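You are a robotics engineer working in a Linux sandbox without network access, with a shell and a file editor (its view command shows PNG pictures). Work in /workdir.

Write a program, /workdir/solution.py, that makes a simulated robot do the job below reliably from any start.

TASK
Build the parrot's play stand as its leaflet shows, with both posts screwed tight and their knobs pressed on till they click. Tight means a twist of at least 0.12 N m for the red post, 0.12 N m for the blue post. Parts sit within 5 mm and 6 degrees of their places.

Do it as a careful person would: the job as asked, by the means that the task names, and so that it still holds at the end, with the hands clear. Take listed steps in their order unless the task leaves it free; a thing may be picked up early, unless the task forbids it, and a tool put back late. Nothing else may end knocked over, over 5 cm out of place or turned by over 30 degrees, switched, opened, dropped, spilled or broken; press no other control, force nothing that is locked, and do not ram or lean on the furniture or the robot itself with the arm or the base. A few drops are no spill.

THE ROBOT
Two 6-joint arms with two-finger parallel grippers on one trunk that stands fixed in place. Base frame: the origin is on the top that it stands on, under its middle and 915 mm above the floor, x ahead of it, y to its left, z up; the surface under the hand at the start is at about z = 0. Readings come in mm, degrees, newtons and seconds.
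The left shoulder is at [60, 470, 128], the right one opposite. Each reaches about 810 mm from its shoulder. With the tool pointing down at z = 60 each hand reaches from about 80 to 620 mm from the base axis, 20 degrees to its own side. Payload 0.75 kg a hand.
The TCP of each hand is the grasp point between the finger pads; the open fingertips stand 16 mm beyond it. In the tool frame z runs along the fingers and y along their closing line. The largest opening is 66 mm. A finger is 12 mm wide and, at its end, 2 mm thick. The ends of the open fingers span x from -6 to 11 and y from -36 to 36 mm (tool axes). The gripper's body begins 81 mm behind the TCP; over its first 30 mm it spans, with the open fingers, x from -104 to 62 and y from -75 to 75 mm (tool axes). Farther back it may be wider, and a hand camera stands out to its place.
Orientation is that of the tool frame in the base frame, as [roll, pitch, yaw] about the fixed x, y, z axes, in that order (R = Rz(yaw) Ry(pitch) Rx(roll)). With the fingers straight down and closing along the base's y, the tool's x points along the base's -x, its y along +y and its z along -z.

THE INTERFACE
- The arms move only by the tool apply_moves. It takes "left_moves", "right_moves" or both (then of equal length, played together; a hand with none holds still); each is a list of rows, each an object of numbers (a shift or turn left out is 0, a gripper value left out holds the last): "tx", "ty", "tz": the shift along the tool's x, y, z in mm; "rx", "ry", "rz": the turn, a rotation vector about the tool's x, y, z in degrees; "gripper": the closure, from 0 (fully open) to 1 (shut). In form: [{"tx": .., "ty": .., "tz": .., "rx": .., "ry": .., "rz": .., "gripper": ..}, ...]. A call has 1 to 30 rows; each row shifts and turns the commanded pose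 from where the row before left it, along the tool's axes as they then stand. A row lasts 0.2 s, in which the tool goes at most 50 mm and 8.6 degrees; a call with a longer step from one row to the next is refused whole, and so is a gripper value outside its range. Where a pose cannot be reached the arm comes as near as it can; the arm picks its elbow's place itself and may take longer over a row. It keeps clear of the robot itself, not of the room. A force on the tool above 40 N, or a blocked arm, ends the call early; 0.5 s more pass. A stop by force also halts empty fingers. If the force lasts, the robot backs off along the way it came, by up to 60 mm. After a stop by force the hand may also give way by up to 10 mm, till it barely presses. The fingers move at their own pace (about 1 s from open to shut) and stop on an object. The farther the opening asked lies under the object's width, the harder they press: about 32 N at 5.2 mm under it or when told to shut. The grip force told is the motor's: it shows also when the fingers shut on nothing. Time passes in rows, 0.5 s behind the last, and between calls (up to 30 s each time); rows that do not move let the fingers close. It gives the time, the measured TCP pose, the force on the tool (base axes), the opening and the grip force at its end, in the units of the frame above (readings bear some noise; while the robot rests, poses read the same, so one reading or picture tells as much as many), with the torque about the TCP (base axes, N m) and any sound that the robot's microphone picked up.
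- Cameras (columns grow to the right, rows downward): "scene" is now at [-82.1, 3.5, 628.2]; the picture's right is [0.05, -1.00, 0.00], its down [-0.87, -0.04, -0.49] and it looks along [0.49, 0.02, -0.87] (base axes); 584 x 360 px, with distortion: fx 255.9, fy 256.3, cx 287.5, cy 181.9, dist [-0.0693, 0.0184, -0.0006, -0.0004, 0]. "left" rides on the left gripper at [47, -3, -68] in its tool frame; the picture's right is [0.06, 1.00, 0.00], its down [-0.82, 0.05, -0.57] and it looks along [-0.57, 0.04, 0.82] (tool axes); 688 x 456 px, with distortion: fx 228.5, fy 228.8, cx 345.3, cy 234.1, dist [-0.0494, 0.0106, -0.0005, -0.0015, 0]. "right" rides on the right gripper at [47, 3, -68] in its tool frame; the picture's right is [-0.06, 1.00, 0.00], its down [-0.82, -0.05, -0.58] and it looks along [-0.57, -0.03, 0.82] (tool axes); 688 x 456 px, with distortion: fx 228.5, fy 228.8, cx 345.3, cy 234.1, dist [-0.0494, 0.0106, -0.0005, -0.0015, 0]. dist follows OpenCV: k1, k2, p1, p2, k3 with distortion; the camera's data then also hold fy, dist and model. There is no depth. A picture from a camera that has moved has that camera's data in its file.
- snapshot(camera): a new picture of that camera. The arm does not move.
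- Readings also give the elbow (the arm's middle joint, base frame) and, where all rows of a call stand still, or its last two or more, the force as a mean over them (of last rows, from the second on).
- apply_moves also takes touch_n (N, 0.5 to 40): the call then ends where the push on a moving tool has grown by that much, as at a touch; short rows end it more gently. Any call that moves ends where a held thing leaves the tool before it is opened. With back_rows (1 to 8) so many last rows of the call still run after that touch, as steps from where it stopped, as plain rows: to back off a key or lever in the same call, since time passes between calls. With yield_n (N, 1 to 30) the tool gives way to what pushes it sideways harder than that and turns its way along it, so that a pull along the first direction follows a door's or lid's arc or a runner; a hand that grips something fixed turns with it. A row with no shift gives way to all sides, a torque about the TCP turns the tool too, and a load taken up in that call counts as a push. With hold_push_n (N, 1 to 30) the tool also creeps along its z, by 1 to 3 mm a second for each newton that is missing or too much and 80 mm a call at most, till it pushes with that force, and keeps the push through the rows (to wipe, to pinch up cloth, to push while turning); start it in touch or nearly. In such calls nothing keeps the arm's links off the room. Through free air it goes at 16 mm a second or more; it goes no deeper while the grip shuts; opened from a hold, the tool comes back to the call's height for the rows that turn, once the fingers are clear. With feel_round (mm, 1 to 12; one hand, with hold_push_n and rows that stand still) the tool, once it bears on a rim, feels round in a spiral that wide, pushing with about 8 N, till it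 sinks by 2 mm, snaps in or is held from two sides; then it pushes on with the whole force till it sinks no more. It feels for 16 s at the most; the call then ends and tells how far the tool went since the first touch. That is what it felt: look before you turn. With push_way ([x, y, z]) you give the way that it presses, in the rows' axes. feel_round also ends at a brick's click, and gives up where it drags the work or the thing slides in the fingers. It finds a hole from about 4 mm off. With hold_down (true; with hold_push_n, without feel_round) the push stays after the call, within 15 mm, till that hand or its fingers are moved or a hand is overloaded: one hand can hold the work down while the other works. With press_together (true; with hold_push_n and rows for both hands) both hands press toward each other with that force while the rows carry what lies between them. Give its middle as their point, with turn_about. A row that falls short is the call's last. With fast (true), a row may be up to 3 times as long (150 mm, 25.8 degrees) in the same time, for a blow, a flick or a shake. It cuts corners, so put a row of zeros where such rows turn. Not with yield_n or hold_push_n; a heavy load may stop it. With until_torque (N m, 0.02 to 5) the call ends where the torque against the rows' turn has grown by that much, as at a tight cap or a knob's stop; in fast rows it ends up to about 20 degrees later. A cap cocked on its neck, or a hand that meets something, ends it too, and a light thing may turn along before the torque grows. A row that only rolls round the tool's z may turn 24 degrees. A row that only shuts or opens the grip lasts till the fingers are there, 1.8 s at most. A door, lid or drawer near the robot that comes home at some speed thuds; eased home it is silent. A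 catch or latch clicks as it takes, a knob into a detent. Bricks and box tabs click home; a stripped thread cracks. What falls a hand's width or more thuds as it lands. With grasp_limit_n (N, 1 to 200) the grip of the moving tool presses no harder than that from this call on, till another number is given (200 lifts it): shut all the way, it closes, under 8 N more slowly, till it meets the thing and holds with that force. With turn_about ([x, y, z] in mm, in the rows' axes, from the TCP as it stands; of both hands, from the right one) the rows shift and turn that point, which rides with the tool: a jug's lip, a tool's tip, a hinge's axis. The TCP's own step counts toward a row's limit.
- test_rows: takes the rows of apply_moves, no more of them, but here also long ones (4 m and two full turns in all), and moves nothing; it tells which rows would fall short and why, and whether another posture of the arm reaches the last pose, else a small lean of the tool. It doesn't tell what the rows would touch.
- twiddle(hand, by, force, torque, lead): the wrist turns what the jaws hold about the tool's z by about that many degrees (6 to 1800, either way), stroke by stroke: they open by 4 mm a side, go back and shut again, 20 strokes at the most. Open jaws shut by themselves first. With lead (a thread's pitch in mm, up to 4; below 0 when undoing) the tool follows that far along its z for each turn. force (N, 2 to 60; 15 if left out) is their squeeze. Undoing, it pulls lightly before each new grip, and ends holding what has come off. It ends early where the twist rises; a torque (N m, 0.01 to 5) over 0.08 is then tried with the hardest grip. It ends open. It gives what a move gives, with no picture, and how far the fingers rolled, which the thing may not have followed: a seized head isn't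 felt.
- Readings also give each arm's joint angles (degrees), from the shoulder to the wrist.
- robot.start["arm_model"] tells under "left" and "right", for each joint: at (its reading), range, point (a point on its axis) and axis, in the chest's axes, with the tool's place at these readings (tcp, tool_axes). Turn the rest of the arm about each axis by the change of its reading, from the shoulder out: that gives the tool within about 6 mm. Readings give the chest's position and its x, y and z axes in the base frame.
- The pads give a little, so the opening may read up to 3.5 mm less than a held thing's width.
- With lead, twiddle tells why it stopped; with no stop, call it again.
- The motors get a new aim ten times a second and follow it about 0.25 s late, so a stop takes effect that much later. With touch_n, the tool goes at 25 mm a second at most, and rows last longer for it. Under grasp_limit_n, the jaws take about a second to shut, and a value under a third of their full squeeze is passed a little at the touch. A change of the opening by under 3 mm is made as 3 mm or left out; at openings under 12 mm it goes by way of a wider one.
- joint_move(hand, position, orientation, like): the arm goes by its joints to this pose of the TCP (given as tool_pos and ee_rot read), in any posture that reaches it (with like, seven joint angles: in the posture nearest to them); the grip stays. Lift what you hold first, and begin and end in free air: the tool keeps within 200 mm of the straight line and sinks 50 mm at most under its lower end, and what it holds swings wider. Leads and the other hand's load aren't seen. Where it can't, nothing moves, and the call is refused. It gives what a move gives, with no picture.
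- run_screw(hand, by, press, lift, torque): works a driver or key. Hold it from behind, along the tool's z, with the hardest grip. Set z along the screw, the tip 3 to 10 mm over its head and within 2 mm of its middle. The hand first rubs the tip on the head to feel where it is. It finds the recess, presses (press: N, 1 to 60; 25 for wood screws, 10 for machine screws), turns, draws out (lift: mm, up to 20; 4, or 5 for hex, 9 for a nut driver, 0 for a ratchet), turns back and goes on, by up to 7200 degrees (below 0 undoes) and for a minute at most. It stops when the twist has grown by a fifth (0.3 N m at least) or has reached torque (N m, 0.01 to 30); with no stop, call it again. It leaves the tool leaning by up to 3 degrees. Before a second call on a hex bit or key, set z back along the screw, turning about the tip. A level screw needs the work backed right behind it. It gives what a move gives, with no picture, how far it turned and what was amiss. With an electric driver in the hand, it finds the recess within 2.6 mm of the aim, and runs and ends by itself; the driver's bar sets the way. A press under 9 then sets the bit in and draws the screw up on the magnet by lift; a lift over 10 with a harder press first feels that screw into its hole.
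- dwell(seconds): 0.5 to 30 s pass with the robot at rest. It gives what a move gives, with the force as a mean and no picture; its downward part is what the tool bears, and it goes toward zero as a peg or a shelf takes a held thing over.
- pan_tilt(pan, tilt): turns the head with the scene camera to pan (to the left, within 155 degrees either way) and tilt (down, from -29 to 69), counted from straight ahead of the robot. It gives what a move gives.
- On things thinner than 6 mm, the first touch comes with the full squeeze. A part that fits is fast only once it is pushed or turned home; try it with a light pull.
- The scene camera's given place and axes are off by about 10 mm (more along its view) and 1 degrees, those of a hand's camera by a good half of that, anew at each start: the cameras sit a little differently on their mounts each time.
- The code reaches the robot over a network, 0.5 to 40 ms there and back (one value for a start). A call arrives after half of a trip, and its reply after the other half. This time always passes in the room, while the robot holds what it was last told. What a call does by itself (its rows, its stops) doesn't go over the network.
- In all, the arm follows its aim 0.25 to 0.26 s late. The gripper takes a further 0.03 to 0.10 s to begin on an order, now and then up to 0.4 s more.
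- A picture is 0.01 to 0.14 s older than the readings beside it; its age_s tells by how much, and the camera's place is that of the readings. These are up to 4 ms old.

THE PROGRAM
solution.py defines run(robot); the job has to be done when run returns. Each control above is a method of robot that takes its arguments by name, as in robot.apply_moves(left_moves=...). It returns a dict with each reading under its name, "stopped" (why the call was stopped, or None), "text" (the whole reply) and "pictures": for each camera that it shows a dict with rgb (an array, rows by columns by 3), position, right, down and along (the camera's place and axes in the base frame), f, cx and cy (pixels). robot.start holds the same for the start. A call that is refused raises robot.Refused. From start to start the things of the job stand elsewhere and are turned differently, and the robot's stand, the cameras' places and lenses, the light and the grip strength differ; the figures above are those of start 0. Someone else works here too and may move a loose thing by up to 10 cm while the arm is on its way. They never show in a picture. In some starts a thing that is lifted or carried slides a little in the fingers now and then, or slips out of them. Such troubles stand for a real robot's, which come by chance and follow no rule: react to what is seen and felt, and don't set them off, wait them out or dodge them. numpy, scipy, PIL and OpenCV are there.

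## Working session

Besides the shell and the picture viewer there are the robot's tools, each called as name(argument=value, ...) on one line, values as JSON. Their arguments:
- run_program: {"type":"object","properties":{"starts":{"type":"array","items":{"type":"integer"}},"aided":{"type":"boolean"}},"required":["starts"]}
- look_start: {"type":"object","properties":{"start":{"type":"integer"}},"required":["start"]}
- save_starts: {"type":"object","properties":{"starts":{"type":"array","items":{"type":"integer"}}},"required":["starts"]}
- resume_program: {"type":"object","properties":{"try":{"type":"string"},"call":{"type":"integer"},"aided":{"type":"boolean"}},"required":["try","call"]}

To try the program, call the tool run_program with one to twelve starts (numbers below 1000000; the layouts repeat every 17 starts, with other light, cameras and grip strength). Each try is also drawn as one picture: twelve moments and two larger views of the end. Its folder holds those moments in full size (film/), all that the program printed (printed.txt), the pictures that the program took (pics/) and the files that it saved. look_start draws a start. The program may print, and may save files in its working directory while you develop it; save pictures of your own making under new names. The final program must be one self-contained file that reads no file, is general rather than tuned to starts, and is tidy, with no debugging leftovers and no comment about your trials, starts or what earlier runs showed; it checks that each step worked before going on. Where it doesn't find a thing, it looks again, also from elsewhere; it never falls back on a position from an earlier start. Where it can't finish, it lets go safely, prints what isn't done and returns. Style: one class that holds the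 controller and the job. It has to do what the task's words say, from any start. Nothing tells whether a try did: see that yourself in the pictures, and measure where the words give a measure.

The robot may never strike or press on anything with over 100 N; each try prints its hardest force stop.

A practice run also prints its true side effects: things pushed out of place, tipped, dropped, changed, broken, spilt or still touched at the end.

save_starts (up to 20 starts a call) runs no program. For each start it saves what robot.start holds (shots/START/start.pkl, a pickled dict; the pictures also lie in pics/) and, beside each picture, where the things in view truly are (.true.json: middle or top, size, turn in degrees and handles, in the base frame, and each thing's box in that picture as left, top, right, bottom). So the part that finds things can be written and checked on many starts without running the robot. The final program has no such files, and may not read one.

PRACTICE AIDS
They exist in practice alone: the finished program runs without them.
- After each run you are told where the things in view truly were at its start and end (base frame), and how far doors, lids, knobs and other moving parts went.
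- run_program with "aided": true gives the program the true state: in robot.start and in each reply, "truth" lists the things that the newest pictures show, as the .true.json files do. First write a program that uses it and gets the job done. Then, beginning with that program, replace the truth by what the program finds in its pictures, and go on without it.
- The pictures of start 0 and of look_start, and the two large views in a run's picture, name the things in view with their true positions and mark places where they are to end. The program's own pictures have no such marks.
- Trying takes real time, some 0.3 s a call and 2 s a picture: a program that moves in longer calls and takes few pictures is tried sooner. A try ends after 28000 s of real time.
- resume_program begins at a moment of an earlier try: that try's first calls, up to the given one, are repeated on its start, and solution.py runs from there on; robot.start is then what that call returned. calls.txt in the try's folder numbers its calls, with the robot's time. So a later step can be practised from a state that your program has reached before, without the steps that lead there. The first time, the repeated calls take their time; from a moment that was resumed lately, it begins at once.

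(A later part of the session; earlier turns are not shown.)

```bash
cd /workdir; cat src/i_handling.py
```

```text
    # ------------------------------------------------------------ steering by sight

    def other(self, arm):
        return self.arms[HANDS[arm.hand == 'left']]

    def tool_for(self, arm, node, place):
        return place if node is arm.tool else place @ inverse(node.place)

    def look_both(self, arm):
        """Looks with a hand's camera, and with the other one if it is watching; each thing keeps its better match."""
        self.look(arm.hand)
        if self.watching:
            matches = [(thing.share, thing.shown) for thing in self.known()]
            self.look(self.other(arm).hand)
            for thing, match in zip(self.known(), matches):
                thing.share, thing.shown = max(match, (thing.share, thing.shown), key=lambda match: match[0] * min(match[1], 15))

    def after_contact(self, arm):
        self.loosen(self.base, (0.5, 0.5, 0, 0, 0, 0.2))
        self.allow_slip(arm, 0.7)
        self.look_both(arm)

    def offsets(self, arm, node, goal, landing=False):
        """How a node, the tool or what it holds, lies to a goal.

        errors holds the sideways misses of its two ends, its tilt and its height, and rates how each joint changes
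        them.  With landing, the misses and the tilt are those that it would have if the shoulder alone lowered it there.
        """
        place, slopes = self.locate(node)
        joints, misses = slopes[:, arm.at[:6]], apply(place, node.ends) - apply(goal, node.ends)
        shifts = np.array([joints[:3] + cross(joints[3:].T, end).T for end in apply(place, node.ends)])
        both = np.c_[np.r_[misses[:, :2].ravel(), gap(goal, place)[3:5], misses[:, 2].mean()],
                     np.vstack([*shifts[:, :2], joints[3:5], shifts[:, 2].mean(0)])]
        if landing:
            both[:6] -= np.outer(both[:6, 2], both[6] / both[6, 2])
        return Record(errors=both[:, 0], rates=both[:, 1:], aside=sideways(both[:, 0]), tilt=length(both[4:6, 0]),
                      height=both[6, 0], lowest=misses[:, 2].min(), highest=misses[:, 2].max())

    def approach(self, arm, node, goal, now, height, leave):
        """Takes a step toward a pose so high over the goal: by the wrist if that will do, else by the whole arm."""
        errors = now.errors - height * np.eye(7)[6]
        if now.aside > 45 or now.tilt > 30:
            raise Trouble(f'the {arm.hand} hand is far from where it should be')
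        change = trim(errors, now.rates, WRIST)
        if abs((errors + now.rates @ change)[6]) > leave:
            change = trim(errors, now.rates, WRIST + SHOULDER_JOINT)
        rest = errors + now.rates @ change
        if now.aside < 6 and abs(errors[6]) < 12 and sideways(rest) < 0.4 and length(rest[4:6]) < 1.4:
            self.creep(arm, change)
        else:
            self.glide(arm, self.tool_for(arm, node, shifted(goal, height * Z)), 6.0)

    def steer(self, arm, node, goal, within, tries=3, looked=False, target=None):
        """Brings a node to the pose that goal() gives, with a look before each step; a target has to stay in its place."""
        for attempt in range(tries + 3):
            if attempt or not looked:
                self.look(arm.hand)
            if target and target.share < 0.3 and target.shown > 15:
                raise Trouble(f'the {target.name} is not where it was')
            now, leave = self.offsets(arm, node, goal()), max(within, 1.8)
            self.report('  miss', now.errors, now.aside)
            spare = 2.0 * max(attempt - tries + 1, 0)
            if now.aside < within + spare and max(abs(now.height), now.tilt) < leave + spare:
                return
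            self.approach(arm, node, goal(), now, 0, leave - 0.5)
        raise Trouble(f'the {arm.hand} hand does not get where it should')

    def reach(self, arm, tool):
        q = self.joints_to(arm, tool)
        if leeway(q - arm.errors[:6]) < -2.5:
            raise Trouble(f'the {arm.hand} arm cannot reach')
        self.travel(arm, q)

    def back_off(self, arm, distance):
        self.glide(arm, self.where(arm.tool) @ pose(-distance * Z))

    def lift(self, arm, height):
        """Raises the tool straight up, or by the shoulder alone where the arm is too far stretched for that."""
        tool = shifted(self.where(arm.tool), height * Z)
        if self.reaches(arm, tool):
            self.glide(arm, tool, 10.0, free=False)
        else:
            self.creep(arm, height / self.offsets(arm, arm.tool, tool).rates[6, 1] * SHOULDER_JOINT, free=False)

    # ------------------------------------------------------------ taking and leaving

    def descents(self, thing, tools, rise):
        """The ways of the tool that lower a part from so high to where the tool has these poses, and back off from it."""
        led = shifted(tools[..., None, :, :], np.linspace(rise, 0, int(rise / 45) + 2)[:, None] * Z)
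        return np.concatenate([led, led[..., -1:, :, :] @ pose(-thing.style.back * Z)], -3)

    def rate_descents(self, arm, thing, tools, rise):
        return self.rate(arm, self.descents(thing, tools, rise), thing.style.width + 15)[0]

    def choose(self, thing, start, end, rise):
        """The best way to take a part at start, with the fingers closing about level, to lower it to end from so high."""
        best, style = Record(cost=np.inf), thing.style
        holds = style.turns @ style.holds[:, None]
        slants = np.abs((start @ holds)[..., 2, 1])
        level = slants < 0.4
        taken, costs = start @ holds[level], np.full(level.shape, np.inf)
        ways = np.stack([taken @ pose(-style.back * Z), taken, shifted(taken, 30 * Z)], 1)
        for arm in self.arms.values():
            costs[level] = self.rate(arm, ways, style.opening)[0] + 12 * np.maximum(slants[level] - 0.08, 0)
            usable = np.flatnonzero(costs.min(1) < np.inf)
            for kind, onward in zip(usable, self.rate_descents(arm, thing, end @ holds[usable], rise)):
                cost = style.costs[kind] + costs[kind].min() + onward.min()
                if cost < best.cost:
                    best = Record(cost=cost, arm=arm, hold=style.holds[kind], turn=style.turns[costs[kind].argmin()])
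        return best

    def check_hold(self, arm):
        """Looks at the held part, which may have slid down between the fingers by more than a look would follow."""
        thing, held, down = arm.held, arm.held.place, -self.where(arm.tool)[2, :3] * [1, 0, 1]
        self.allow_slip(arm, 1)
        picture = self.look(arm.hand)
        self.try_guesses(arm.hand, picture, thing, shifted(held, np.outer((7, 14, 22, 30), down)),
                         np.c_[np.r_[4 * down, 0, 0, 0], 2 * self.slips(thing)], 0.08 * thing.shown + 4)

    def take(self, thing, way):
        """Picks a part up."""
        def hold(back=0.0):
            tool = self.where(thing) @ way.turn @ way.hold @ pose(-back * Z)
            if abs(tool[2, 1]) > 0.55:
                raise Trouble(f'the {thing.name} does not lie as it seemed')
            return tool

        def come_over(height):
            self.park(self.other(arm))
            arm.closure = 1 - style.opening / OPEN
            self.reach(arm, shifted(hold(style.back), height * Z))

        arm, style, heights = way.arm, thing.style, np.array([45, 30, 15, 0])
        come_over(heights[(self.rate(arm, shifted(hold(style.back), heights[:, None] * Z)[:, None], style.opening)[0] < np.inf).argmax()])
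        if self.check_on_parts(arm):
            raise Trouble('a part has been moved')
        come_over(0)
        self.loosen(thing, (1.5, 1.5, 0, 0, 0, turnable(thing.form, thing.place)))
        picture = self.look(arm.hand)
        self.report('at hand', thing.share, thing.shown)
        if thing.share < 0.65 and self.has_moved(arm.hand, picture, thing) or thing.share < 0.4:
            thing.found = False
            raise Trouble(f'the {thing.name} is not where it was')
        self.steer(arm, arm.tool, lambda: hold(style.back), 2.5, 2, looked=True, target=thing)
        self.glide(arm, hold(), 8.0)
        self.steer(arm, arm.tool, hold, 1.5, 2, target=thing)
        thing.handled = True
        self.grip(arm, 0, grasp_limit_n=200)
        self.report('gripped', thing.name, arm.opening, self.reading[arm.hand + '_finger_force'])
        if not -6 < arm.opening - style.width < 3:
            raise Trouble(f'the fingers have missed the {thing.name}')
        start = self.where(thing) @ way.turn
        self.put(thing, inverse(self.where(arm.tool)) @ start, np.full(6, 1.2), arm.tool)
        arm.held, arm.taken, arm.grasped = thing, (start, self.where(arm.tool)), arm.opening
        self.lift(arm, 30)
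        self.check_hold(arm)
        self.report('in hand', gap(inverse(way.hold), thing.place))
        risen = self.offsets(arm, thing, start)
        if risen.highest < 6:
            self.let_go(arm, start, (3, 3, 0.7, 0.5, 0.5, 3 * turnable(thing.form, start)))
            raise Trouble(f'the {thing.name} has slid back to where it was')
        if risen.lowest < 22:
            self.lift(arm, 35 - risen.lowest)

    def carry(self, arm, ends, rise):
        """Takes the held part to so high over the best of these poses, and tells which that is."""
        thing = arm.held
        for _ in range(3):
            held = thing.place
            tools = ends @ inverse(held)
            costs = self.rate_descents(arm, thing, tools, rise)
            if costs.min() == np.inf:
                raise Misheld(f'the {thing.name} cannot be put there as it is held')
            self.reach(arm, shifted(tools[costs.argmin()], rise * Z))
            self.check_hold(arm)
            self.report('slid', gap(held, thing.place), thing.share, thing.shown)
            if length(gap(held, thing.place).reshape(2, 3)).max() < 7:
                break
        return costs.argmin()

    def let_go(self, arm, place, spreads, parent=None):
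        """Opens the fingers round the held part, which should come to rest at that place, backs off and looks at it."""
        thing, arm.held = arm.held, None
        self.put(thing, place, spreads, parent)
        self.grip(arm, thing.style.width + 15)
        self.back_off(arm, thing.style.back)
        self.look_both(arm)

    def free_spots(self, thing):
        """Lists of poses at which a part could rest: on the base, and then on the bare table, best between the arms."""
        def margins(points):
            return sample(room, (points[..., 1::-1] - TABLE[0, 0, 1::-1]) / 4)

        lie = thing.form.lies[thing.kind == 'post']
        lies = about(2, np.arange(0, (thing.form.period or 360) if turnable(thing.form, lie) else 1, 45.0)) @ lie
        others = [other for other in self.known() if other is not thing and other is not self.base]
        spots = (self.where(self.base) @ pose(lattice([0], (-70, -30, 5), [BASE_TOP]))[:, None] @ lies).reshape(-1, 4, 4)
        beads = moved_spheres(shifted(spots, 2 * Z), thing.form.beads)
        yield spots[(self.room(beads, others).min(1) > 15) & (self.room(beads, [self.base]).min(1) > 0) & (thing.kind != 'post')]
        for arm in self.arms.values():
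            self.park(arm)
        bare = self.bare & self.bare_table(self.look('scene'), 0.3)
        bare &= self.room(np.insert(TABLE + 20 * Z, 3, 0, -1), others + [self.base]) > 6
        room = 4 * cv2.distanceTransform(np.pad(bare, 1).astype(np.uint8), cv2.DIST_L2, 5)[1:-1, 1:-1]
        tiles = TABLE.reshape(len(TABLE) // 5, 5, -1, 5, 3).swapaxes(1, 2).reshape(-1, 25, 3)
        spots = (pose(tiles[np.arange(len(tiles)), margins(tiles).argmax(1)])[:, None] @ lies).reshape(-1, 4, 4)
        beads = moved_spheres(spots, thing.form.beads)
        spots = spots[(margins(beads) > beads[..., 3] + 8).all(1)]
        spots = spots[np.argsort(np.max([length(spots[:, :3, 3] - shoulder) for shoulder in SHOULDERS.values()], 0))]
        yield from np.split(spots[:120], [40])

    def hand_over(self, thing, worth):
        """Sets a part down at a spot from where it can be taken to its seat, if both ways cost less than it is worth."""
        best = (worth, None, None)
        for spots in self.free_spots(thing):
            for spot in spots:
                onward = self.choose(thing, spot, self.seat_of(thing), thing.style.rise)
                way = self.choose(thing, self.where(thing), spot, 25) if onward.cost < best[0] else onward
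                if way.cost + onward.cost < best[0]:
                    best = (way.cost + onward.cost, way, spot)
            if best[1]:
                break
        _, way, spot = best
        if way:
            self.report('hand over', best[0], spot[:3, 3], way.arm.hand)
            self.take(thing, way)
            self.set_down(way.arm, spot[None])

    def set_down(self, arm, spots):
        """Leaves the held part at the best of these spots, from as low as the hand can get with it."""
        thing = arm.held
        ends = (np.asarray(spots)[:, None] @ thing.style.turns).reshape(-1, 4, 4)
        fall = next((fall for fall in (0, 4, 7, 14, 23, 33) if
                     self.rate_descents(arm, thing, self.tool_for(arm, thing, shifted(ends, fall * Z)), 25).min() < 6 + fall / 4), 33)
        spot = ends[self.carry(arm, shifted(ends, fall * Z), 25)]
        self.steer(arm, thing, lambda: shifted(spot, (15 + fall) * Z), 4.0, 1)
        spot = pose(np.r_[self.where(thing)[:2, 3], spot[2, 3]], spot[:3, :3])
        self.glide(arm, self.tool_for(arm, thing, shifted(spot, (fall - 2) * Z)), 4.0, free=False)
        self.let_go(arm, spot, (3, 3, 0.7, 0.3, 0.3, 3 * turnable(thing.form, spot)))

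    def put_back(self, arm):
        """Leaves the held part where it was taken from, with the hand turned as it was then."""
        thing, (place, tool) = arm.held, arm.taken
        tool = shifted(tool, apply(place, thing.form.middle) - apply(tool @ thing.place, thing.form.middle))
        dip = apply(place, thing.form.beads[:, :3])[:, 2].min() - apply(tool @ thing.place, thing.form.beads[:, :3])[:, 2].min()
        self.reach(arm, shifted(tool, (30 + dip) * Z))
        with suppress(Trouble):
            self.glide(arm, tool, 4.0, free=False)
        self.let_go(arm, place, (4, 4, 0.7, 0.5, 0.5, 4 * turnable(thing.form, place)))

    def put_aside(self, arm):
        """Leaves the held part at any free spot, or else where it came from."""
        for spots in self.free_spots(arm.held):
            try:
                if len(spots):
                    return self.set_down(arm, spots)
            except Trouble:
                if not arm.held:
                    raise
        self.put_back(arm)

    # ------------------------------------------------------------ fitting

    def seat_of(self, thing):
        return self.where(self.base) @ thing.seat

    def is_seated(self, thing):
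        """Whether a part is believed to rest at its seat, fast or not."""
        if not thing.found or self.holder(thing):
            return False
        place = inverse(self.seat_of(thing)) @ self.where(thing)
        ends = apply(place, thing.ends)
        misses = min(ends - thing.ends, ends[::-1] - thing.ends, key=lambda misses: length(misses).max())
        upright = angle_between(place[:3, 2], Z) <= thing.style.tilt
        return upright and length(misses[:, :2]).max() < 5 and -9 < misses[:, 2].min() and misses[:, 2].max() < thing.style.rest + 4

    def hover(self, arm, goal, within):
        """Brings the held part just over goal(), to where it is about to land on it."""
        for attempt in range(8):
            now = self.offsets(arm, arm.held, goal(), landing=True)
            self.report('  aim', now.errors, now.aside)
            if now.aside < within + 0.9 and now.tilt < 1.6 and 0.7 < now.lowest and now.height < 11 or attempt == 7:
                return now
            self.approach(arm, arm.held, goal(), now, 4.5 + now.height - now.lowest, 2.5)
            self.look_both(arm)

    def work_in(self, arm, goal, depth, rubs=RUBS):
        """Rubs the held part about on what it bears on till it has sunk so far under goal(); tells whether it did.

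        Each rub aims so far short along the part's x, and swings it so far along its x, along its y and about its z.
        A part that has begun to sink is pushed on instead.
        """
        rubs, pushes = list(rubs), 2
        while True:
            self.after_contact(arm)
            now = self.offsets(arm, arm.held, goal(0))
            self.report('rim', now.errors, now.highest)
            sinking = pushes > 0 and now.height < -1.7 and now.highest < -0.6
            if now.highest < -depth or not (rubs or sinking) or now.aside > 7 or now.tilt > 5:
                return now.highest < -depth
            rub, pushes = RUBS[0] if sinking else rubs.pop(0), pushes - sinking
            aim = goal(rub[0])
            now = self.offsets(arm, arm.held, aim)
            across = unit(np.cross(Z, np.diff(apply(aim, arm.held.ends), axis=0)[0]))[:2]
            swings = np.array([np.tile(aim[:2, 0], 2), np.tile(aim[:2, 1], 2), np.r_[across, -across]]) * np.c_[list(rub[1:])]
            steps = [trim(np.r_[errors, 0, 0, 0], now.rates, WRIST, level=True) for errors in (now.errors[:4], *swings)]
            down = (1.8 if sinking else 0.9) + max(now.lowest, 0)
            self.wiggle(arm, steps[0] - down / now.rates[6, 1] * SHOULDER_JOINT, np.array(steps[1:]))

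    def pass_rim(self, arm, seat, rim, within):
        """Lowers the held part past a rim; seat(height) gives its pose that high over its seat."""
        def goal(short):
            return shifted(seat(rim), aside) @ pose(-short * np.sign(cant) * X) @ about(1, cant)

        thing, style = arm.held, arm.held.style
        cants = style.cant * np.array(BOTH)
        cant = cants[self.rate(arm, (seat(rim) @ about(1, cants) @ inverse(thing.place))[:, None], arm.opening)[0].argmin()]
        drift = np.zeros(3)
        for attempt in range(7):
            aside = 0.35 * np.sqrt(attempt) * turn(137 * attempt * Z) @ X - drift
            now = self.hover(arm, lambda: goal(style.rubs[0][0]), within)
            change = trim(np.r_[now.errors[:6], 0], now.rates, WRIST)
            self.creep(arm, change - (now.highest + now.rates[6] @ change + 3.5) / now.rates[6, 1] * SHOULDER_JOINT, free=False)
            if self.work_in(arm, goal, 2.2, style.rubs):
                return
            now = self.offsets(arm, thing, seat(rim))
            drift[:2] = np.clip(0.5 * drift[:2] + 0.25 * (now.errors[:2] + now.errors[2:4]), -1.2, 1.2)
            self.lift(arm, 6 - min(now.lowest, 0))
            self.after_contact(arm)
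            if self.rate_descents(arm, thing, self.tool_for(arm, thing, seat(0))[None], rim)[0] == np.inf:
                raise Misheld(f'the {thing.name} has turned too far in the fingers')
        raise Trouble(f'the {thing.name} does not go in')

    def fetch(self, thing):
        """Takes a part so that it can be brought to its seat, by way of the other hand if need be."""
        for attempt in range(2):
            way = self.choose(thing, self.where(thing), self.seat_of(thing), thing.style.rise)
            if way.cost < (np.inf if attempt else 8):
                self.report('way', thing.name, way.cost, way.arm.hand, way.hold[:3, 3])
                return self.take(thing, way)
            if not attempt:
                self.hand_over(thing, way.cost - 2)
        raise Blocked(f'no hand can take the {thing.name} to its place')

    def bring(self, arm):
        """Takes the held part to its seat and leaves it there."""
        thing, style = arm.held, arm.held.style
        spin = style.turns[self.carry(arm, self.seat_of(thing) @ style.turns, style.rise)]

        def seat(height):
            return shifted(self.seat_of(thing) @ spin, height * Z)

        self.checkpoint('hover')
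        way = self.descents(thing, self.tool_for(arm, thing, seat(0)), style.rise)
        self.watching = style.within[-1] < 1 and self.watch(self.other(arm), apply(seat(style.rims[-1] + 3), style.ends), way)
        self.look_both(arm)
        if self.base.share < 0.3 and self.base.shown > 40:
            self.base.found = False
            raise Trouble('the base is not where it was')
        for rim, within in zip(style.rims, style.within):
            self.pass_rim(arm, seat, rim, within)
        low = style.rest + style.fall
        for height in np.linspace(rim - 5, low - 2.5, int(rim / 45) + 2)[1:]:
            self.glide(arm, self.tool_for(arm, thing, seat(height)), 5.0, free=False)
            if height > low:
                self.after_contact(arm)
        self.work_in(arm, lambda short: seat(low + 3), 0)
        self.leave_seated(arm)

    def leave_seated(self, arm):
        """Lets go of a part at its seat.  One that binds when it is well in is left to settle: a pull would drag the stand."""
        thing, style = arm.held, arm.held.style
        height = self.offsets(arm, thing, self.seat_of(thing)).highest
        short = max(height - style.rest - style.fall - 3, 0)
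        if short and height > min(style.rims[-1] - 7, 24):
            raise Trouble(f'the {thing.name} does not go all the way down')
        place = thing.seat if style.fall else shifted(inverse(self.where(self.base)) @ self.where(thing), -short / 2 * Z)
        self.let_go(arm, place, (0.8 if style.fall else 1.5) + short / 2 * np.eye(6)[2], self.base)
        self.watching = False
        self.report('left at', gap(self.seat_of(thing), self.where(thing)), thing.share, thing.shown)
        if not self.is_seated(thing) or thing.share < 0.35 and thing.shown > 15:
            raise Trouble(f'the {thing.name} has not stayed in its place')
```

```bash
cd /workdir; cat src/j_job.py; cat src/h_survey.py
```

```text
    # ------------------------------------------------------------ screwing

    def roll(self, arm, by, pace=23.0, **options):
        """Turns the last joint alone, and tells why it stopped early if it did."""
        count = min(int(abs(by) / pace) + 1, 30)
        arm.aim = arm.aim @ about(2, by)
        amiss = self.note(self.robot.apply_moves(**{arm.hand + '_moves': [{'rz': by / count}] * count}, **options))
        if amiss:
            self.guess_aim(arm)
        return amiss

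    def twist(self, arm, post, by, pace, torque):
        """Grips the post from above and turns it; tells whether the twist rose by torque."""
        def grasp():
            tool = self.where(arm.tool)
            return pose(apply(self.where(post), SCREW_HOLD[:3, 3]), align(tool[:3, 2], -Z) @ tool[:3, :3])

        self.steer(arm, arm.tool, grasp, 1.2)
        self.grip(arm, 0, grasp_limit_n=200)
        if not -6 < arm.opening - post.style.width < 3:
            raise Trouble(f'the fingers have missed the {post.name}')
        stopped = self.roll(arm, by, pace, until_torque=torque)
        self.report('twist', torque, self.reading[arm.hand + '_torque'][2], bool(stopped), gap(post.seat, post.place)[2])
        self.grip(arm, 40)
        self.loosen(post, (0.1, 0.1, 1.5, 0.3, 0.3, 0))
        self.loosen(self.base, (1.5, 1.5, 0, 0, 0, 0.7))
        if stopped and 'torque' not in stopped and 'left the tool' not in stopped:
            raise Trouble(stopped)
        return bool(stopped) and 'torque' in stopped

    def screw(self, post):
        """Screws a post that stands in its hole down till it is tight."""
        def height():
            return gap(post.seat, post.place)[2]

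        rise = gap(self.seat_of(post), self.where(post))[2]
        self.put(post, shifted(post.seat, rise * Z), (0.3, 0.3, 1.5, 0.5, 0.5, 0), self.base)
        held = ANY_YAW @ SCREW_HOLD
        ways = np.vstack([np.stack([held @ pose(away), held], 1) for away in (-88 * Z, 40 * X - 25 * Z, -40 * X - 25 * Z)])
        costs = {hand: self.rate(arm, self.where(post) @ ways, 40)[0] for hand, arm in self.arms.items()}
        arm = self.arms[min(HANDS, key=lambda hand: costs[hand].min())]
        near, on = ways[costs[arm.hand].argmin()]
        if costs[arm.hand].min() == np.inf:
            raise Trouble(f'no hand can turn the {post.name}')
        self.report('screw', arm.hand, costs[arm.hand].min(), near[:3, 3])
        self.park(self.other(arm))
        arm.closure = 1 - 40 / OPEN
        self.reach(arm, self.where(post) @ near)
        self.steer(arm, arm.tool, lambda: self.where(post) @ near, 4.0, 2)
        self.glide(arm, self.where(post) @ on, 8.0)
        for _ in range(8):
            self.expect_free(self.roll(arm, -150 - arm.q[5]))
            if self.twist(arm, post, 300, 23 if height() > 3 else 10, 0.1):
                self.expect_free(self.roll(arm, np.clip(arm.q[5], -150, 90) - arm.q[5] - 1))
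                post.fast = (self.twist(arm, post, 28, 4, 0.17) or self.twist(arm, post, 22, 4, 0.13)) and height() < 2
                if post.fast:
                    break
        self.look(arm.hand)
        self.report('height', gap(post.seat, post.place))
        self.expect_free(self.roll(arm, self.joints_to(arm, self.where(post) @ on)[5] - self.posture(arm)[5]))
        self.glide(arm, self.where(post) @ near)
        if not post.fast:
            raise Trouble(f'the {post.name} does not get tight')

    # ------------------------------------------------------------ pressing

    def bear(self, arm, force):
        """Makes the tool push down with about that force, by commanding each joint as far as it will trail."""
        tool, points, axes = links(arm.hand, arm.q)
        load = burdens(arm.hand, arm.q)
        extra = (cross(apply(tool, 16 * Z) - points, -force / 1000 * Z) * axes).sum(1)
        lead = np.clip(extra / 0.5, -1, 1)
        aim = links(arm.hand, arm.q + (arm.trail * np.c_[load - extra, lead, lead * np.abs(load - extra)]).sum(1))[0]
        return self.command(arm, [*between(arm.aim, aim, 3), aim, aim])

    def press(self, knob):
        """Presses a knob that stands on its pin down with the fingertips, till it clicks."""
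        def over(height):
            return shifted(pose(self.where(knob)[:3, 3]) @ tool, height * Z)

        tools = np.array([hold_at(27 * Z, lean, depth=16) @ pose(-min(lean / 2.5, 4) * X) for lean in (0, 10, 20, 30)])
        tools = (ANY_YAW @ tools[:, None]).reshape(-1, 4, 4)
        ways = np.stack([shifted(tools, self.where(knob)[:3, 3] + height * Z) for height in (25, 4)], 1)
        costs = {hand: self.rate(arm, ways, 8)[0] + angle_between(tools[:, :3, 2], -Z) / 12 for hand, arm in self.arms.items()}
        arm = self.arms[min(HANDS, key=lambda hand: costs[hand].min())]
        tool = tools[costs[arm.hand].argmin()]
        if costs[arm.hand].min() == np.inf:
            raise Trouble(f'no hand can press the {knob.name}')
        self.report('press', arm.hand, costs[arm.hand].min(), angle_between(tool[:3, 2], -Z))
        self.park(self.other(arm))
        self.grip(arm, 8)
        self.reach(arm, over(25))
        self.steer(arm, arm.tool, lambda: over(25), 4.0, 1)
        self.glide(arm, over(6), 5.0)
        self.steer(arm, arm.tool, lambda: over(5), 1.2)
        self.glide(arm, over(-3), 3.0, free=False)
        for force in (10, 17, 24, 30, 36):
            if self.clicked or self.bear(arm, force):
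                break
            self.report('bear', force, self.reading[arm.hand + '_contact_force'], gap(over(0), self.where(arm.tool)))
        knob.fast = self.clicked
        self.glide(arm, over(25), 5.0, free=False)
        self.loosen(knob, (0.5, 0.5, 2, 0, 0, 0))
        self.loosen(self.base, (1.5, 1.5, 0, 0, 0, 0.7))
        self.look(arm.hand)
        self.report('knob at', gap(knob.seat, knob.place))
        if not knob.fast:
            raise Trouble(f'the {knob.name} does not click')

    # ------------------------------------------------------------ the job

    def draw_back(self, arm):
        """Gets a hand clear of whatever it is close to, with what it holds."""
        clearance = self.clearances(arm, self.posture(arm)).min()
        if arm.held:
            for attempt in range(3):
                over_seat = length(gap(self.seat_of(arm.held), self.where(arm.held))[:2]) < 15
                short = over_seat * (arm.held.style.rise - self.offsets(arm, arm.held, self.seat_of(arm.held)).lowest)
                if short < 9 and (attempt or clearance > 12):
                    break
                self.lift(arm, max(short, 25))
                self.check_hold(arm)
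        elif clearance < 12:
            self.grip(arm, arm.opening + 17 * (arm.closure > 0.95))
            for distance in (70, 35):
                if self.reaches(arm, self.where(arm.tool) @ pose(-distance * Z)):
                    return self.back_off(arm, distance)

    def confirm(self, thing):
        """Makes sure where a thing is: by a look at where it was, or else by a search."""
        if not (thing.found and self.is_there(thing)):
            self.search(thing, apply(self.where(thing), thing.form.middle)[:2])

    def recover(self, thing, regrip):
        """Gets the hands clear after trouble with a part, and makes sure where things are."""
        self.watching = False
        for arm in self.arms.values():
            self.draw_back(arm)
        self.confirm(self.base)
        if self.holder(thing) and regrip:
            self.put_aside(self.holder(thing))
        if not self.holder(thing):
            self.confirm(thing)

    def check_on_parts(self, arm=None):
        """Looks over the loose things from the head, and from a hand over those near it.

        It goes to see any that do not show where they were, and tells whether one has been moved.
        """
        shares, moved = {}, False
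        for name, reach in [('scene', np.inf)] + ([(arm.hand, 300)] if arm else []):
            eye = self.look(name).pose[:3, 3]
            self.report(name, ' '.join('%s:%d/%d' % (t.name[0] + t.name.split()[-1][0], 100 * t.share, t.shown) for t in self.known() if t.parent is None))
            for thing in self.known():
                if thing.parent is None and thing.shown > 12 and length(self.where(thing)[:3, 3] - eye) < reach:
                    shares[thing.name] = max(thing.share, shares.get(thing.name, 0))
        for thing in [self.things[name] for name, share in shares.items() if share < 0.3]:
            before = self.where(thing)
            with suppress(Trouble):
                self.confirm(thing)
            self.report('DOUBT', thing.name, shares[thing.name], thing.found, gap(before, self.where(thing)))
            moved |= not thing.found or length(gap(before, self.where(thing))[:3]) > 6
        return moved

    def install(self, thing, troubles):
        """Puts a part in its place and makes it fast; it is taken afresh if misheld, and after every second trouble."""
        if troubles or not thing.found:
            self.recover(thing, regrip=len(troubles) % 2 == 0 or isinstance(troubles[-1], Misheld))
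        if not self.is_seated(thing):
            if not self.holder(thing):
                self.check_on_parts()
                if not thing.found:
                    raise Trouble(f'the {thing.name} is gone')
                self.fetch(thing)
            self.clicked = False
            self.bring(self.holder(thing))
        if not thing.fast:
            (self.screw if thing.kind == 'post' else self.press)(thing)
        if thing.kind != 'post':
            self.put(thing, thing.seat, np.full(6, 0.7), self.base)
        self.checkpoint('DONE ' + thing.name)

    def do_step(self, things):
        """Installs the parts of one step of the leaflet, starting over after each trouble.

        A part that no hand can take waits for the others, which may be in its way.
        """
        queue = [(thing, []) for thing in things]
        while queue:
            thing, troubles = queue.pop(0)
            try:
                self.install(thing, troubles)
            except (Trouble, self.robot.Refused) as trouble:
                print(f'Trouble with the {thing.name}: {trouble}')
                self.report('TROUBLE', trouble)
                self.checkpoint('trouble')
                if len(troubles) < 7:
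                    queue.insert(len(queue) if isinstance(trouble, Blocked) else 0, (thing, troubles + [trouble]))
                elif not self.is_seated(thing):
                    raise Trouble(f'the {thing.name} could not be put in its place')

    def do_steps(self):
        for _, things in groupby(self.left_to_do(), lambda thing: thing.kind):
            self.do_step(things)

    def inspect(self):
        """Looks the stand over with both hands; a part that does not show in its place even from nearby counts as lost."""
        shares = {}
        for arm in self.arms.values():
            self.park(self.other(arm))
            picture = self.view(arm, self.where(self.base)[:2, 3], 450)
            if picture:
                self.look(arm.hand, picture)
                for thing in self.known():
                    if thing.shown > 15:
                        shares[thing.name] = max(thing.share, shares.get(thing.name, 0))
        self.report('inspect', {name: round(float(share), 2) for name, share in shares.items()})
        for name, share in shares.items():
            self.things[name].found = share > 0.25 or self.is_there(self.things[name])

    def left_to_do(self):
        return [thing for thing in map(self.things.get, seats()) if not (self.is_seated(thing) and thing.fast)]

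    def build(self):
        self.survey()
        self.checkpoint('survey')
        self.do_steps()
        self.inspect()
        self.do_steps()

    def finish(self):
        """Leaves nothing in the hands, takes them out of the way and says what is not done."""
        for arm in self.arms.values():
            try:
                self.draw_back(arm)
                if arm.held:
                    self.put_aside(arm)
                self.park(arm)
            except (Trouble, self.robot.Refused) as trouble:
                print(trouble)
        names = [thing.name for thing in self.left_to_do()]
        print('Not done: ' + ', '.join(names) if names else 'The play stand is built.')

    def run(self):
        try:
            self.build()
        except (Trouble, self.robot.Refused) as trouble:
            print(f'Giving up: {trouble}')
        self.finish()

    # ------------------------------------------------------------ finding the parts

    def survey(self):
        """Finds every part, and learns how each arm and camera lies to its readings."""
        for arm in self.arms.values():
            self.park(arm)
        overview = self.take_picture('scene')
        self.find('scene', overview, self.base)
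        for name, thing in self.things.items():
            if name.split()[0] in HUES:
                self.find('scene', overview, thing)
        for hand, spots in SURVEY_SPOTS.items():
            match = 0
            for spot in spots:
                picture = self.view(self.arms[hand], spot)
                if picture and spot is spots[0]:
                    self.find(hand, picture, self.base, afresh=not self.base.found)
                if picture:
                    self.look(hand, picture)
                    match = max(match, self.base.share)
                    for thing in self.things.values():
                        if not thing.found and thing is not self.base:
                            self.find(hand, picture, thing, area_around(spot))
            self.park(self.arms[hand])
            if match < 0.3 and not self.arms[hand].calibrated:
                raise Trouble(f'the {hand} camera shows neither the base nor its own fingers clearly')
        for thing in self.things.values():
            if not thing.found:
                with suppress(Trouble):
                    self.search(thing, WORK_AREA.mean(0))
            thing.home = self.where(thing)
        self.bare = self.bare_table(overview, 0.17)
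        self.surveying = False

    def bare_table(self, picture, shade):
        """Which points of TABLE a picture from the head shows as bare, darkened by shade at most, or behind the stand."""
        picture.pose = self.where(self.cameras['scene'])
        pixels = pixels_of(picture, TABLE)
        light, strength = [cv2.medianBlur(sample(image, pixels), 5) for image in (picture.light, picture.strength)]
        stand = np.vstack([moved_spheres(self.where(thing), thing.form.beads + [0, 0, 0, 6])
                           for thing in self.things.values() if thing is self.base or thing.parent is self.base])
        hidden = np.array([behind_spheres(stand, picture.pose[:3, 3], row) for row in TABLE])
        return ((light > np.percentile(light, 85) - shade) & (strength < 0.11) | hidden) & in_view(picture, pixels)

    def look_at(self, spot, distance=370.0):
        """Looks down on a spot with each free hand that can, the nearer one first; yields the hand and its picture."""
        for hand in sorted(HANDS, key=lambda hand: length(SHOULDERS[hand][:2] - spot)):
            if not self.arms[hand].held:
                self.park(self.other(self.arms[hand]))
                picture = self.view(self.arms[hand], spot, distance)
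                if picture:
                    yield hand, self.look(hand, picture)

    def is_there(self, thing):
        """Tells whether a close look shows a thing where it is believed to be."""
        self.loosen(thing, (1.5, 1.5, 0, 0, 0, turnable(thing.form, thing.place)))
        distance = 370 if self.surveying else 230 + thing.form.radius
        for _ in self.look_at(apply(self.where(thing), thing.form.middle)[:2], distance):
            if thing.share > 0.55 and thing.shown > 10:
                return True
        return False

    def search(self, thing, around):
        """Looks for a thing, standing or fallen: around a spot, from the head, and then ever farther from the spot."""
        def views():
            for hand, picture in self.look_at(around):
                yield hand, picture, area_around(around)
            for arm in self.arms.values():
                self.park(arm)
            yield 'scene', self.look('scene'), WORK_AREA
            grid = lattice((100, 350), np.arange(-500, 501, 200), [0])[:, :2]
            for spot in grid[np.argsort(length(grid - around))]:
                for hand, picture in islice(self.look_at(spot), 1):
                    yield hand, picture, area_around(spot)

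        thing.found = False
        for name, picture, area in views():
            thing.found = self.find(name, picture, thing, area, anyhow=not self.surveying) and self.is_there(thing)
            if thing.found:
                return
        raise Trouble(f'the {thing.name} is nowhere to be seen')
```

```bash
cd /workdir; cat src/f_belief.py
```

```text
# ---------------------------------------------------------------- the controller and the job

PLAY = np.array([1.0, 1.0, 1.0, 0.22, 0.22, 0.22])  # how far a tool may lie from where its arm's model puts it
MISFIT = np.array([0.12, 0.12, 0.12, 0.0012, 0.0012, 0.0012, 0.35])  # of a shape in one picture: mm, radians, pixels
WRIST, SHOULDER_JOINT = np.array([0, 0, 0, 1, 1, 1.0]), np.eye(6)[1]
WORK_AREA = np.array([[-60.0, -630.0], [500.0, 630.0]])
SURVEY_SPOTS = {'left': [(250, 60), (240, 250)], 'right': [(260, -200), (340, -390)]}
TALLEST_PART = 215.0
TABLE = lattice(np.arange(20, 520, 4), np.arange(-260, 260, 4), [0]).reshape(125, 130, 3)  # where parts may be set down
SURROUNDINGS = [shape(solids=[solid]) for solid in (
    box(475, 600, -200, 200, 0, 100), box(505, 600, -640, 460, 0, 150), box(600, 660, -640, 460, 0, 330),
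    box(410, 620, -800, -640, 0, 340), drum(50, 0, 70), box(-150, 18, -32, 32, 0, 120), box(-150, 0, -25, 25, 0, 220),
    box(-150, -25, -25, 25, 0, 560), box(-150, -10, -60, 60, 560, 700))]


def area_around(spot, reach=170.0):
    return np.clip(spot + np.array([[-reach], [reach]]), *WORK_AREA)


class Trouble(Exception):
    """A step did not go as it should."""


class Blocked(Trouble):
    """No hand can take a part where it lies."""


class Misheld(Trouble):
    """A part sits in the fingers so that it cannot be put where it should go."""


class PlayStandBuilder:
    """Keeps a belief about the arms, cameras and parts, corrects it from pictures, and builds the stand.

    The belief is a tree of nodes, each with its pose in its parent's frame, and one covariance over all of them.
    """

    def __init__(self, robot):
        self.robot = robot
        self.reading = robot.start
        self.covariance = np.zeros((0, 0))
        self.nodes = []
        self.fixed = self.new_unknowns(np.zeros(6))
        self.arms = {hand: self.new_arm(hand) for hand in HANDS}
        self.cameras = {hand: arm.camera for hand, arm in self.arms.items()}
        self.cameras['scene'] = self.new_node(None, camera_pose(robot.start['pictures']['scene']), (9, 9, 11, 1, 1, 1))
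        self.things = {name: self.new_thing(name, form) for name, form in kit().items()}
        self.base = self.things['base']
        self.surveying, self.watching, self.clicked = True, False, False
        self.bare = np.ones(TABLE.shape[:2], bool)

    # ------------------------------------------------------------ belief

    def new_unknowns(self, spreads):
        count = len(self.covariance)
        self.covariance = np.pad(self.covariance, (0, len(spreads)))
        self.covariance[count:, count:] = np.diag(np.square(spreads))
        return np.arange(count, count + len(spreads))

    def new_node(self, parent, place, spreads, arm=None, **more):
        self.nodes.append(Record(parent=parent, place=place, at=self.new_unknowns(spreads), arm=arm, **more))
        return self.nodes[-1]

    def new_thing(self, name, form):
        """A thing is found while its place is known, and fast once it is screwed tight or has clicked; home is where it stood."""
        kind = next((word for word in name.split() if word in STYLES), 'base')
        return self.new_node(None, np.eye(4), np.zeros(6), name=name, form=form, kind=kind, style=STYLES.get(kind),
                             ends=STYLES[kind].ends if kind in STYLES else None, seat=seats().get(name),
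                             home=np.eye(4), found=False, handled=False, fast=kind not in ('post', 'knob'), share=0.0, shown=0.0)

    def new_arm(self, hand):
        """An arm's unknowns: its stand, each joint's offset and sag, the play that is left, and the camera's mount."""
        q = joints_of(self.reading, hand)
        told = links(hand, q)[0]
        arm = Record(hand=hand, q=q, aim=told, aim_known=False, calibrated=False, held=None, taken=None, grasped=0.0, closure=0.0, opening=OPEN, errors=np.zeros(12),
                     bias=np.zeros(6), trail=TRAIL.copy(), trail_covariance=TRAIL_SPREAD[:, None] ** 2 * np.eye(3),
                     at=self.new_unknowns([1.2, 1.2, 1.2, 2.2, 2.2, 2.5, 0, 0.12, 0.2, 0.5, 0.5, 0]),
                     mount=inverse(told) @ camera_pose(self.robot.start['pictures'][hand]))
        stand = self.new_node(None, pose(SHOULDERS[hand]), (2, 2, 2, 0.3, 0.3, 0))
        arm.tool = self.new_node(stand, np.eye(4), PLAY, arm, ends=np.outer(BOTH, 15 * Y))
        arm.camera = self.new_node(arm.tool, arm.mount, (6, 6, 6, 0.5, 0.5, 0.5))
        return arm

    def locate(self, node):
        """The pose of a node, and how each unknown would shift and turn it (as a twist about the origin)."""
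        outer, slopes = self.locate(node.parent) if node.parent else (np.eye(4), np.zeros((6, len(self.covariance))))
        if node.arm:
            arm, load = node.arm, burdens(node.arm.hand, node.arm.q)
            outer = outer @ pose(-SHOULDERS[arm.hand])
            tool, points, axes = links(arm.hand, arm.q + arm.errors[:6] + arm.errors[6:] * load)
            joints = twists(apply(outer, points), axes @ outer[:3, :3].T)
            slopes[:, arm.at] = np.c_[joints, joints * load]
            outer = outer @ tool
        place = outer @ node.place
        slopes[:3, node.at[:3]] = outer[:3, :3]
        slopes[:, node.at[3:]] = twists(place[:3, 3], outer[:3, :3].T)
        return place, slopes

    def where(self, node):
        return self.locate(node)[0]

    def known(self):
        return [thing for thing in self.things.values() if thing.found and (thing.parent is not self.base or self.base.found)]

    def put(self, thing, place, spreads, parent=None):
        """Starts the belief about a thing afresh; place and spreads are in the frame of its new parent."""
        thing.parent, thing.place = parent, place
        self.covariance[thing.at] = self.covariance[:, thing.at] = 0
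        self.loosen(thing, spreads)

    def loosen(self, node, spreads):
        self.covariance[node.at, node.at] += np.square(spreads)

    def slips(self, thing):
        """Columns for the ways in which a held thing slides between the pads, or swings about them."""
        ways = np.eye(6)
        ways[:3, 3:] = twists(6 * Z - thing.place[:3, 3], np.eye(3))[:3]
        return ways * [1, 0.3, 1, 0.5, 2, 0.5]

    def allow_slip(self, arm, amount):
        ways = amount * self.slips(arm.held)
        self.covariance[np.ix_(arm.held.at, arm.held.at)] += ways @ ways.T

    def correct(self, change):
        for node in self.nodes:
            node.place = nudged(node.place, change[node.at])
        for arm in self.arms.values():
            arm.errors = arm.errors + change[arm.at]

    def follow(self, arm, q):
        """Takes in new joint angles; the farther the tool went, the less is known of its play."""
        step = gap(links(arm.hand, arm.q)[0], links(arm.hand, q)[0])
        arm.q = q
        kept = np.exp(-(length(step[:3]) + 3 * length(step[3:])) / 250)
        arm.tool.place = nudged(np.eye(4), kept * gap(np.eye(4), arm.tool.place))
        self.covariance[arm.tool.at] *= kept
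        self.covariance[:, arm.tool.at] *= kept
        self.loosen(arm.tool, PLAY * np.sqrt((1.08 if step.any() else 1.02) - kept ** 2))

    def note(self, reading):
        """Takes in a reply of the robot, and tells what went amiss in that call, if anything."""
        self.reading = reading
        self.clicked |= 'snap' in reading['text']
        for hand, arm in self.arms.items():
            self.follow(arm, joints_of(reading, hand))
            arm.opening = max(reading[hand + '_opening'], 0.0)
        for arm in self.arms.values():
            if arm.held and arm.opening < 3:
                thing, arm.held = arm.held, None
                self.put(thing, self.where(thing), np.zeros(6))
                thing.found = False
                self.guess_aim(arm)
                raise Trouble(f'the {thing.name} has slipped out of the fingers')
            if arm.held and abs(arm.opening - arm.grasped) > 2:
                self.allow_slip(arm, 3)
                arm.grasped = arm.opening
        return reading['stopped'] or ('a pose is out of reach' if 'out of reach' in reading['text'] else None)

    # ------------------------------------------------------------ seeing

    def study(self, camera, picture, things, spheres):
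        """Corrects the belief so that the things lie on their edges in the picture.

        Each thing is left with how many of its edge points showed and the share of them that matched.
        """
        change, trusted, count = np.zeros(len(self.covariance)), np.ones(len(things)), len(things)
        for rounds in range(12):
            picture.pose, eye_slopes = self.locate(camera)
            places, slopes = zip(*[self.locate(thing) for thing in things])
            marks = visible_marks(picture, [(thing.form, place) for thing, place in zip(things, places)], spheres)
            owned = (marks.owners == np.arange(count)[:, None]).astype(float)
            if not len(marks.points):
                shown = share = np.zeros(count)
                break
            middles = np.array([apply(place, thing.form.middle) for thing, place in zip(things, places)])
            moves = np.array(slopes) - eye_slopes
            moves[:, :3] += np.cross(moves[:, 3:], middles[:, :, None], axis=1)
            linked = moves.reshape(6 * count, -1) @ self.covariance
            expected = linked @ moves.reshape(6 * count, -1).T
            grain = np.maximum(0.4 * length(marks.slopes), 1.0)
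            rates = np.c_[marks.slopes, cross(marks.points - middles[marks.owners], marks.slopes), grain]
            own = expected.reshape(count, 6, count, 6)[np.arange(count), :, np.arange(count)]
            scatter = np.sqrt(np.abs(np.einsum('ni,nij,nj->n', rates[:, :6], own[marks.owners], rates[:, :6])))
            extra = np.minimum(3 * scatter, 45) * 0.6 ** rounds
            reaches = 2 * grain + extra
            offsets, found = find_edges(picture, marks, reaches)
            last = rounds > 0 and np.percentile(extra / grain, 95) < 1.2 or rounds == 11
            misses, so_far = -offsets, (moves @ change).ravel()
            for narrowing in (2, 3, 4, 5, 5):
                widths = np.maximum(reaches / narrowing, 0.6 * grain)
                weights = (found * marks.weights * trusted[marks.owners] / np.maximum(widths, 0.9 * grain) ** 2
                           / (1 + (misses / widths) ** 2) ** 1.5)
                firm = ((owned * weights) @ (rates[:, :, None] * rates[:, None]).reshape(-1, 49)).reshape(-1, 7, 7)
                pull = ((owned * weights * offsets) @ rates)[..., None]
                eased = np.linalg.solve(np.eye(7) + firm * MISFIT ** 2, np.concatenate([firm, pull], 2))
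                firm = block_diag(*eased[:, :6, :6])
                gain = np.linalg.inv(np.eye(6 * count) + firm @ expected)
                total = linked.T @ gain @ (firm @ so_far + eased[:, :6, 7].ravel())
                misses = ((moves @ (total - change))[marks.owners] * rates[:, :6]).sum(1) - offsets
                shown = owned @ marks.weights
                share = owned @ (marks.weights * found * (np.abs(misses) < 1.1 * grain)) / np.maximum(shown, 1)
                if last and narrowing == 4:
                    trusted = (share > 0.3) & (shown > 4)
            self.correct(total - change)
            change = total
            if last:
                self.covariance -= linked.T @ gain @ firm @ linked
                self.covariance = (self.covariance + self.covariance.T) / 2
                break
        picture.pose = self.where(camera)
        for k, thing in enumerate(things):
            thing.shown, thing.share = shown[k], share[k]

    def calibrate(self, arm, picture):
        """Finds how a hand's camera sits on its mount, from the dark fingers in its picture; tells whether they matched."""
        fingers = Record(parent=arm.tool, place=np.eye(4), at=self.fixed, arm=None, form=finger_shape(OPEN))
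        picture.pose = arm.mount
        marks = visible_marks(picture, [(fingers.form, fingers.place)], NO_SPHERES)
        shifts = lattice(*[np.arange(-16.5, 17, 1.5)] * 3)
        pixels = pixels_of(picture, marks.points - shifts[:, None])
        contrast = sample(picture.light, pixels + 4 * marks.normals) - sample(picture.light, pixels - 4 * marks.normals)
        best = shifts[np.minimum(contrast, 1).mean(1).argmax()]
        self.put(arm.camera, shifted(arm.mount, best), (1.5, 1.5, 1.5, 0.5, 0.5, 0.5), arm.tool)
        self.study(arm.camera, picture, [fingers], NO_SPHERES)
        self.report('mount', arm.hand, best, gap(arm.mount, arm.camera.place), fingers.share)
        return fingers.share > 0.78

    def take_picture(self, name):
        """A picture with its camera's believed pose; that of a hand has its own fingers blanked out."""
        picture = develop(self.robot.snapshot(camera=name)['pictures'][name])
        if name in HANDS:
            arm = self.arms[name]
            if self.surveying and not arm.calibrated:
                arm.calibrated = self.calibrate(arm, picture)
            blank_fingers(picture, arm.camera.place, arm.opening)
        picture.pose = self.where(self.cameras[name])
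        return picture

    def other_arms(self, name):
        return np.vstack([self.arm_spheres(arm) for hand, arm in self.arms.items() if hand != name])

    def look(self, name, picture=None):
        """Takes a picture and corrects the belief from it, with more doubt where it does not match at first."""
        picture = picture or self.take_picture(name)
        things, spheres, before, best = self.known(), self.other_arms(name), self.memory(), None
        for doubt in (0, 1, 3, 7):
            self.recall(before)
            for arm in self.arms.values():
                self.loosen(arm.tool, min(doubt, 3) * PLAY * (arm.hand == name))
                if arm.held:
                    self.allow_slip(arm, doubt)
            self.loosen(self.base, doubt * np.array([1.5, 1.5, 0, 0, 0, 0.5]))
            self.study(self.cameras[name], picture, things, spheres)
            matches = [(thing.share, thing.shown) for thing in things]
            score = sum(share * np.sqrt(shown) for share, shown in matches) / max(sum(np.sqrt(shown) for _, shown in matches), 1)
            main = min([thing.share for thing in things if thing.shown > 20 and (thing is self.base or self.holder(thing))
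                        or thing.shown > 40 and thing.kind == 'post' and thing.fast], default=1)
            if best is None or score + main > best[0] + 0.06:
                best = (score + main, self.memory(), matches)
            if score > 0.6 and main > 0.6 or doubt == 3 and main > 0.45:
                break
        self.recall(best[1])
        for thing, (share, shown) in zip(things, best[2]):
            thing.share, thing.shown = share, shown
            if thing.handled:
                self.check_roll(name, picture, thing)
        picture.pose = self.where(self.cameras[name])
        return picture

    def try_guesses(self, name, picture, thing, places, ways, better):
        """Believes a thing at the one of these places that leads to the best match, if that beats the present one by so much.

        The columns of ways tell how far and in which ways each guess may be off.
        """
        before = self.memory()
        best = Record(merit=(2 * thing.share - 1) * thing.shown + better, belief=before, match=(thing.share, thing.shown))
        for place in places:
            self.put(thing, place, np.full(6, 0.5), thing.parent)
            self.covariance[np.ix_(thing.at, thing.at)] += ways @ ways.T
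            self.study(self.cameras[name], picture, [thing], self.other_arms(name))
            merit = (2 * thing.share - 1) * thing.shown
            if merit > best.merit and thing.share > 0.6:
                best = Record(merit=merit, belief=self.memory(), match=(thing.share, thing.shown))
            self.recall(before)
        self.recall(best.belief)
        thing.share, thing.shown = best.match

    def check_roll(self, name, picture, thing):
        """A loose perch looks much the same however it has rolled about its length, so a poor match tries all ways."""
        if thing.kind == 'perch' and thing.parent is not self.base and name in HANDS and thing.shown > 80 and thing.share < 0.85:
            places = thing.place @ pose(thing.form.middle) @ about(0, np.arange(0, 360, 20.0)) @ pose(-thing.form.middle)
            ways = np.c_[block_diag(4 * thing.place[:3, :1], 8 * thing.place[:3, :1]), np.diag([2.5, 2.5, 2.5, 1.2, 1.2, 1.2])]
            facing, better = (-1, 20) if self.holder(thing) else (1, 35)
            self.try_guesses(name, picture, thing, places[places[:, 2, 2] * facing > 0], ways, better)
            self.report('  roll', name, angle_between(self.where(thing)[:3, 2], Z), thing.share, thing.shown)

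    def holder(self, thing):
        return next((arm for arm in self.arms.values() if arm.held is thing), None)

    def pin(self, name, picture, thing, found):
        """Corrects the belief so that the thing shows about where a search of the picture has found it."""
        points = thing.form.middle + 0.6 * thing.form.radius * turnable(thing.form, found) * spokes(4) @ found[:3, :3]
        place, slopes = self.locate(thing)
        slopes = slopes - self.locate(self.cameras[name])[1]
        misses = (pixels_of(picture, apply(found, points)) - pixels_of(picture, apply(place, points))).ravel()
        rates = np.vstack([(pixels_of(picture, point + np.eye(3)) - pixels_of(picture, point)).T
                           @ (slopes[:3] + np.cross(slopes[3:], point, axis=0)) for point in apply(place, points)])
        noise = (4 if thing is self.base else 2.5) ** 2 * np.eye(len(misses))
        gain = self.covariance @ rates.T @ np.linalg.inv(rates @ self.covariance @ rates.T + noise)
        self.covariance -= gain @ rates @ self.covariance
        self.correct(gain @ misses)
        picture.pose = self.where(self.cameras[name])

    def memory(self):
        return ([(node.parent, node.place) for node in self.nodes], [arm.errors for arm in self.arms.values()],
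                self.covariance.copy())

    def recall(self, memory):
        for node, (parent, place) in zip(self.nodes, memory[0]):
            node.parent, node.place = parent, place
        for arm, errors in zip(self.arms.values(), memory[1]):
            arm.errors = errors
        self.covariance = memory[2].copy()

    def find(self, name, picture, thing, area=WORK_AREA, anyhow=False, afresh=True):
        """Searches a picture for a thing within the area, and tells whether it was there.

        With anyhow it may also have fallen, or lie on the base.  Unless afresh, the thing is taken to be where it was
        and the camera to be off.
        """
        camera, before, best = self.cameras[name], self.memory(), Record(merit=0.0)
        others = [other for other in self.known() if other is not thing and other.parent is not thing]
        spheres = np.vstack([self.other_arms(name), *[moved_spheres(self.where(other), other.form.beads)
                                                       for other in others if other is not self.base]])
        floors, slack = ([0], 0.1) if thing is self.base else ([TRAY_FLOOR / 2, BASE_TOP], 4) if anyhow else ([TRAY_FLOOR], 0.5)

        def possible(place, floor):
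            beads = moved_spheres(place, thing.form.beads)
            return self.room(beads, others).min() > -4 and (floor < BASE_TOP or self.room(beads - [0, 0, 9, 0], others).min() < 0)

        places = [(score, place) for floor in floors for lie in thing.form.lies[:None if anyhow else 1]
                  for score, place in likely_places(picture, thing.form, lie, floor, *area)[:40]
                  if score > 0.5 and (not afresh or possible(place, floor))]
        for score, place in sorted(places, key=lambda found: -found[0])[:8]:
            if afresh:
                self.put(thing, place, (100, 100, slack, slack, slack, 30 * turnable(thing.form, place)))
            self.pin(name, picture, thing, place)
            self.study(camera, picture, [thing], spheres)
            self.check_roll(name, picture, thing)
            self.report('  cand', thing.name, name, round(float(score), 2), place[:3, 3], round(thing.share, 2), round(thing.shown))
            if thing.share > 0.55 and thing.shown > 10 and score * thing.share > max(best.merit, 0.36):
                best = Record(merit=score * thing.share, belief=self.memory(), match=(thing.share, thing.shown))
            self.recall(before)
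            picture.pose = self.where(camera)
            if best.merit > 0.7:
                break
        if best.merit:
            self.recall(best.belief)
            picture.pose = self.where(camera)
            thing.found, (thing.share, thing.shown) = True, best.match
        return best.merit > 0

    def has_moved(self, name, picture, thing):
        """Tells whether a loose thing matches a picture better nearby than where it was; if so it is believed there."""
        before, match, middle = self.memory(), (thing.share, thing.shown), apply(self.where(thing), thing.form.middle)
        if (self.find(name, picture, thing, area_around(middle[:2], 125), anyhow=True) and thing.share > match[0] + 0.2
                and length((apply(self.where(thing), thing.form.middle) - middle)[:2]) > 5):
            self.report('MOVED', thing.name, match, thing.share, middle, self.where(thing)[:3, 3])
            return True
        self.recall(before)
        picture.pose = self.where(self.cameras[name])
        thing.share, thing.shown = match
        return False

    def report(self, *words):
        print(*words)
```

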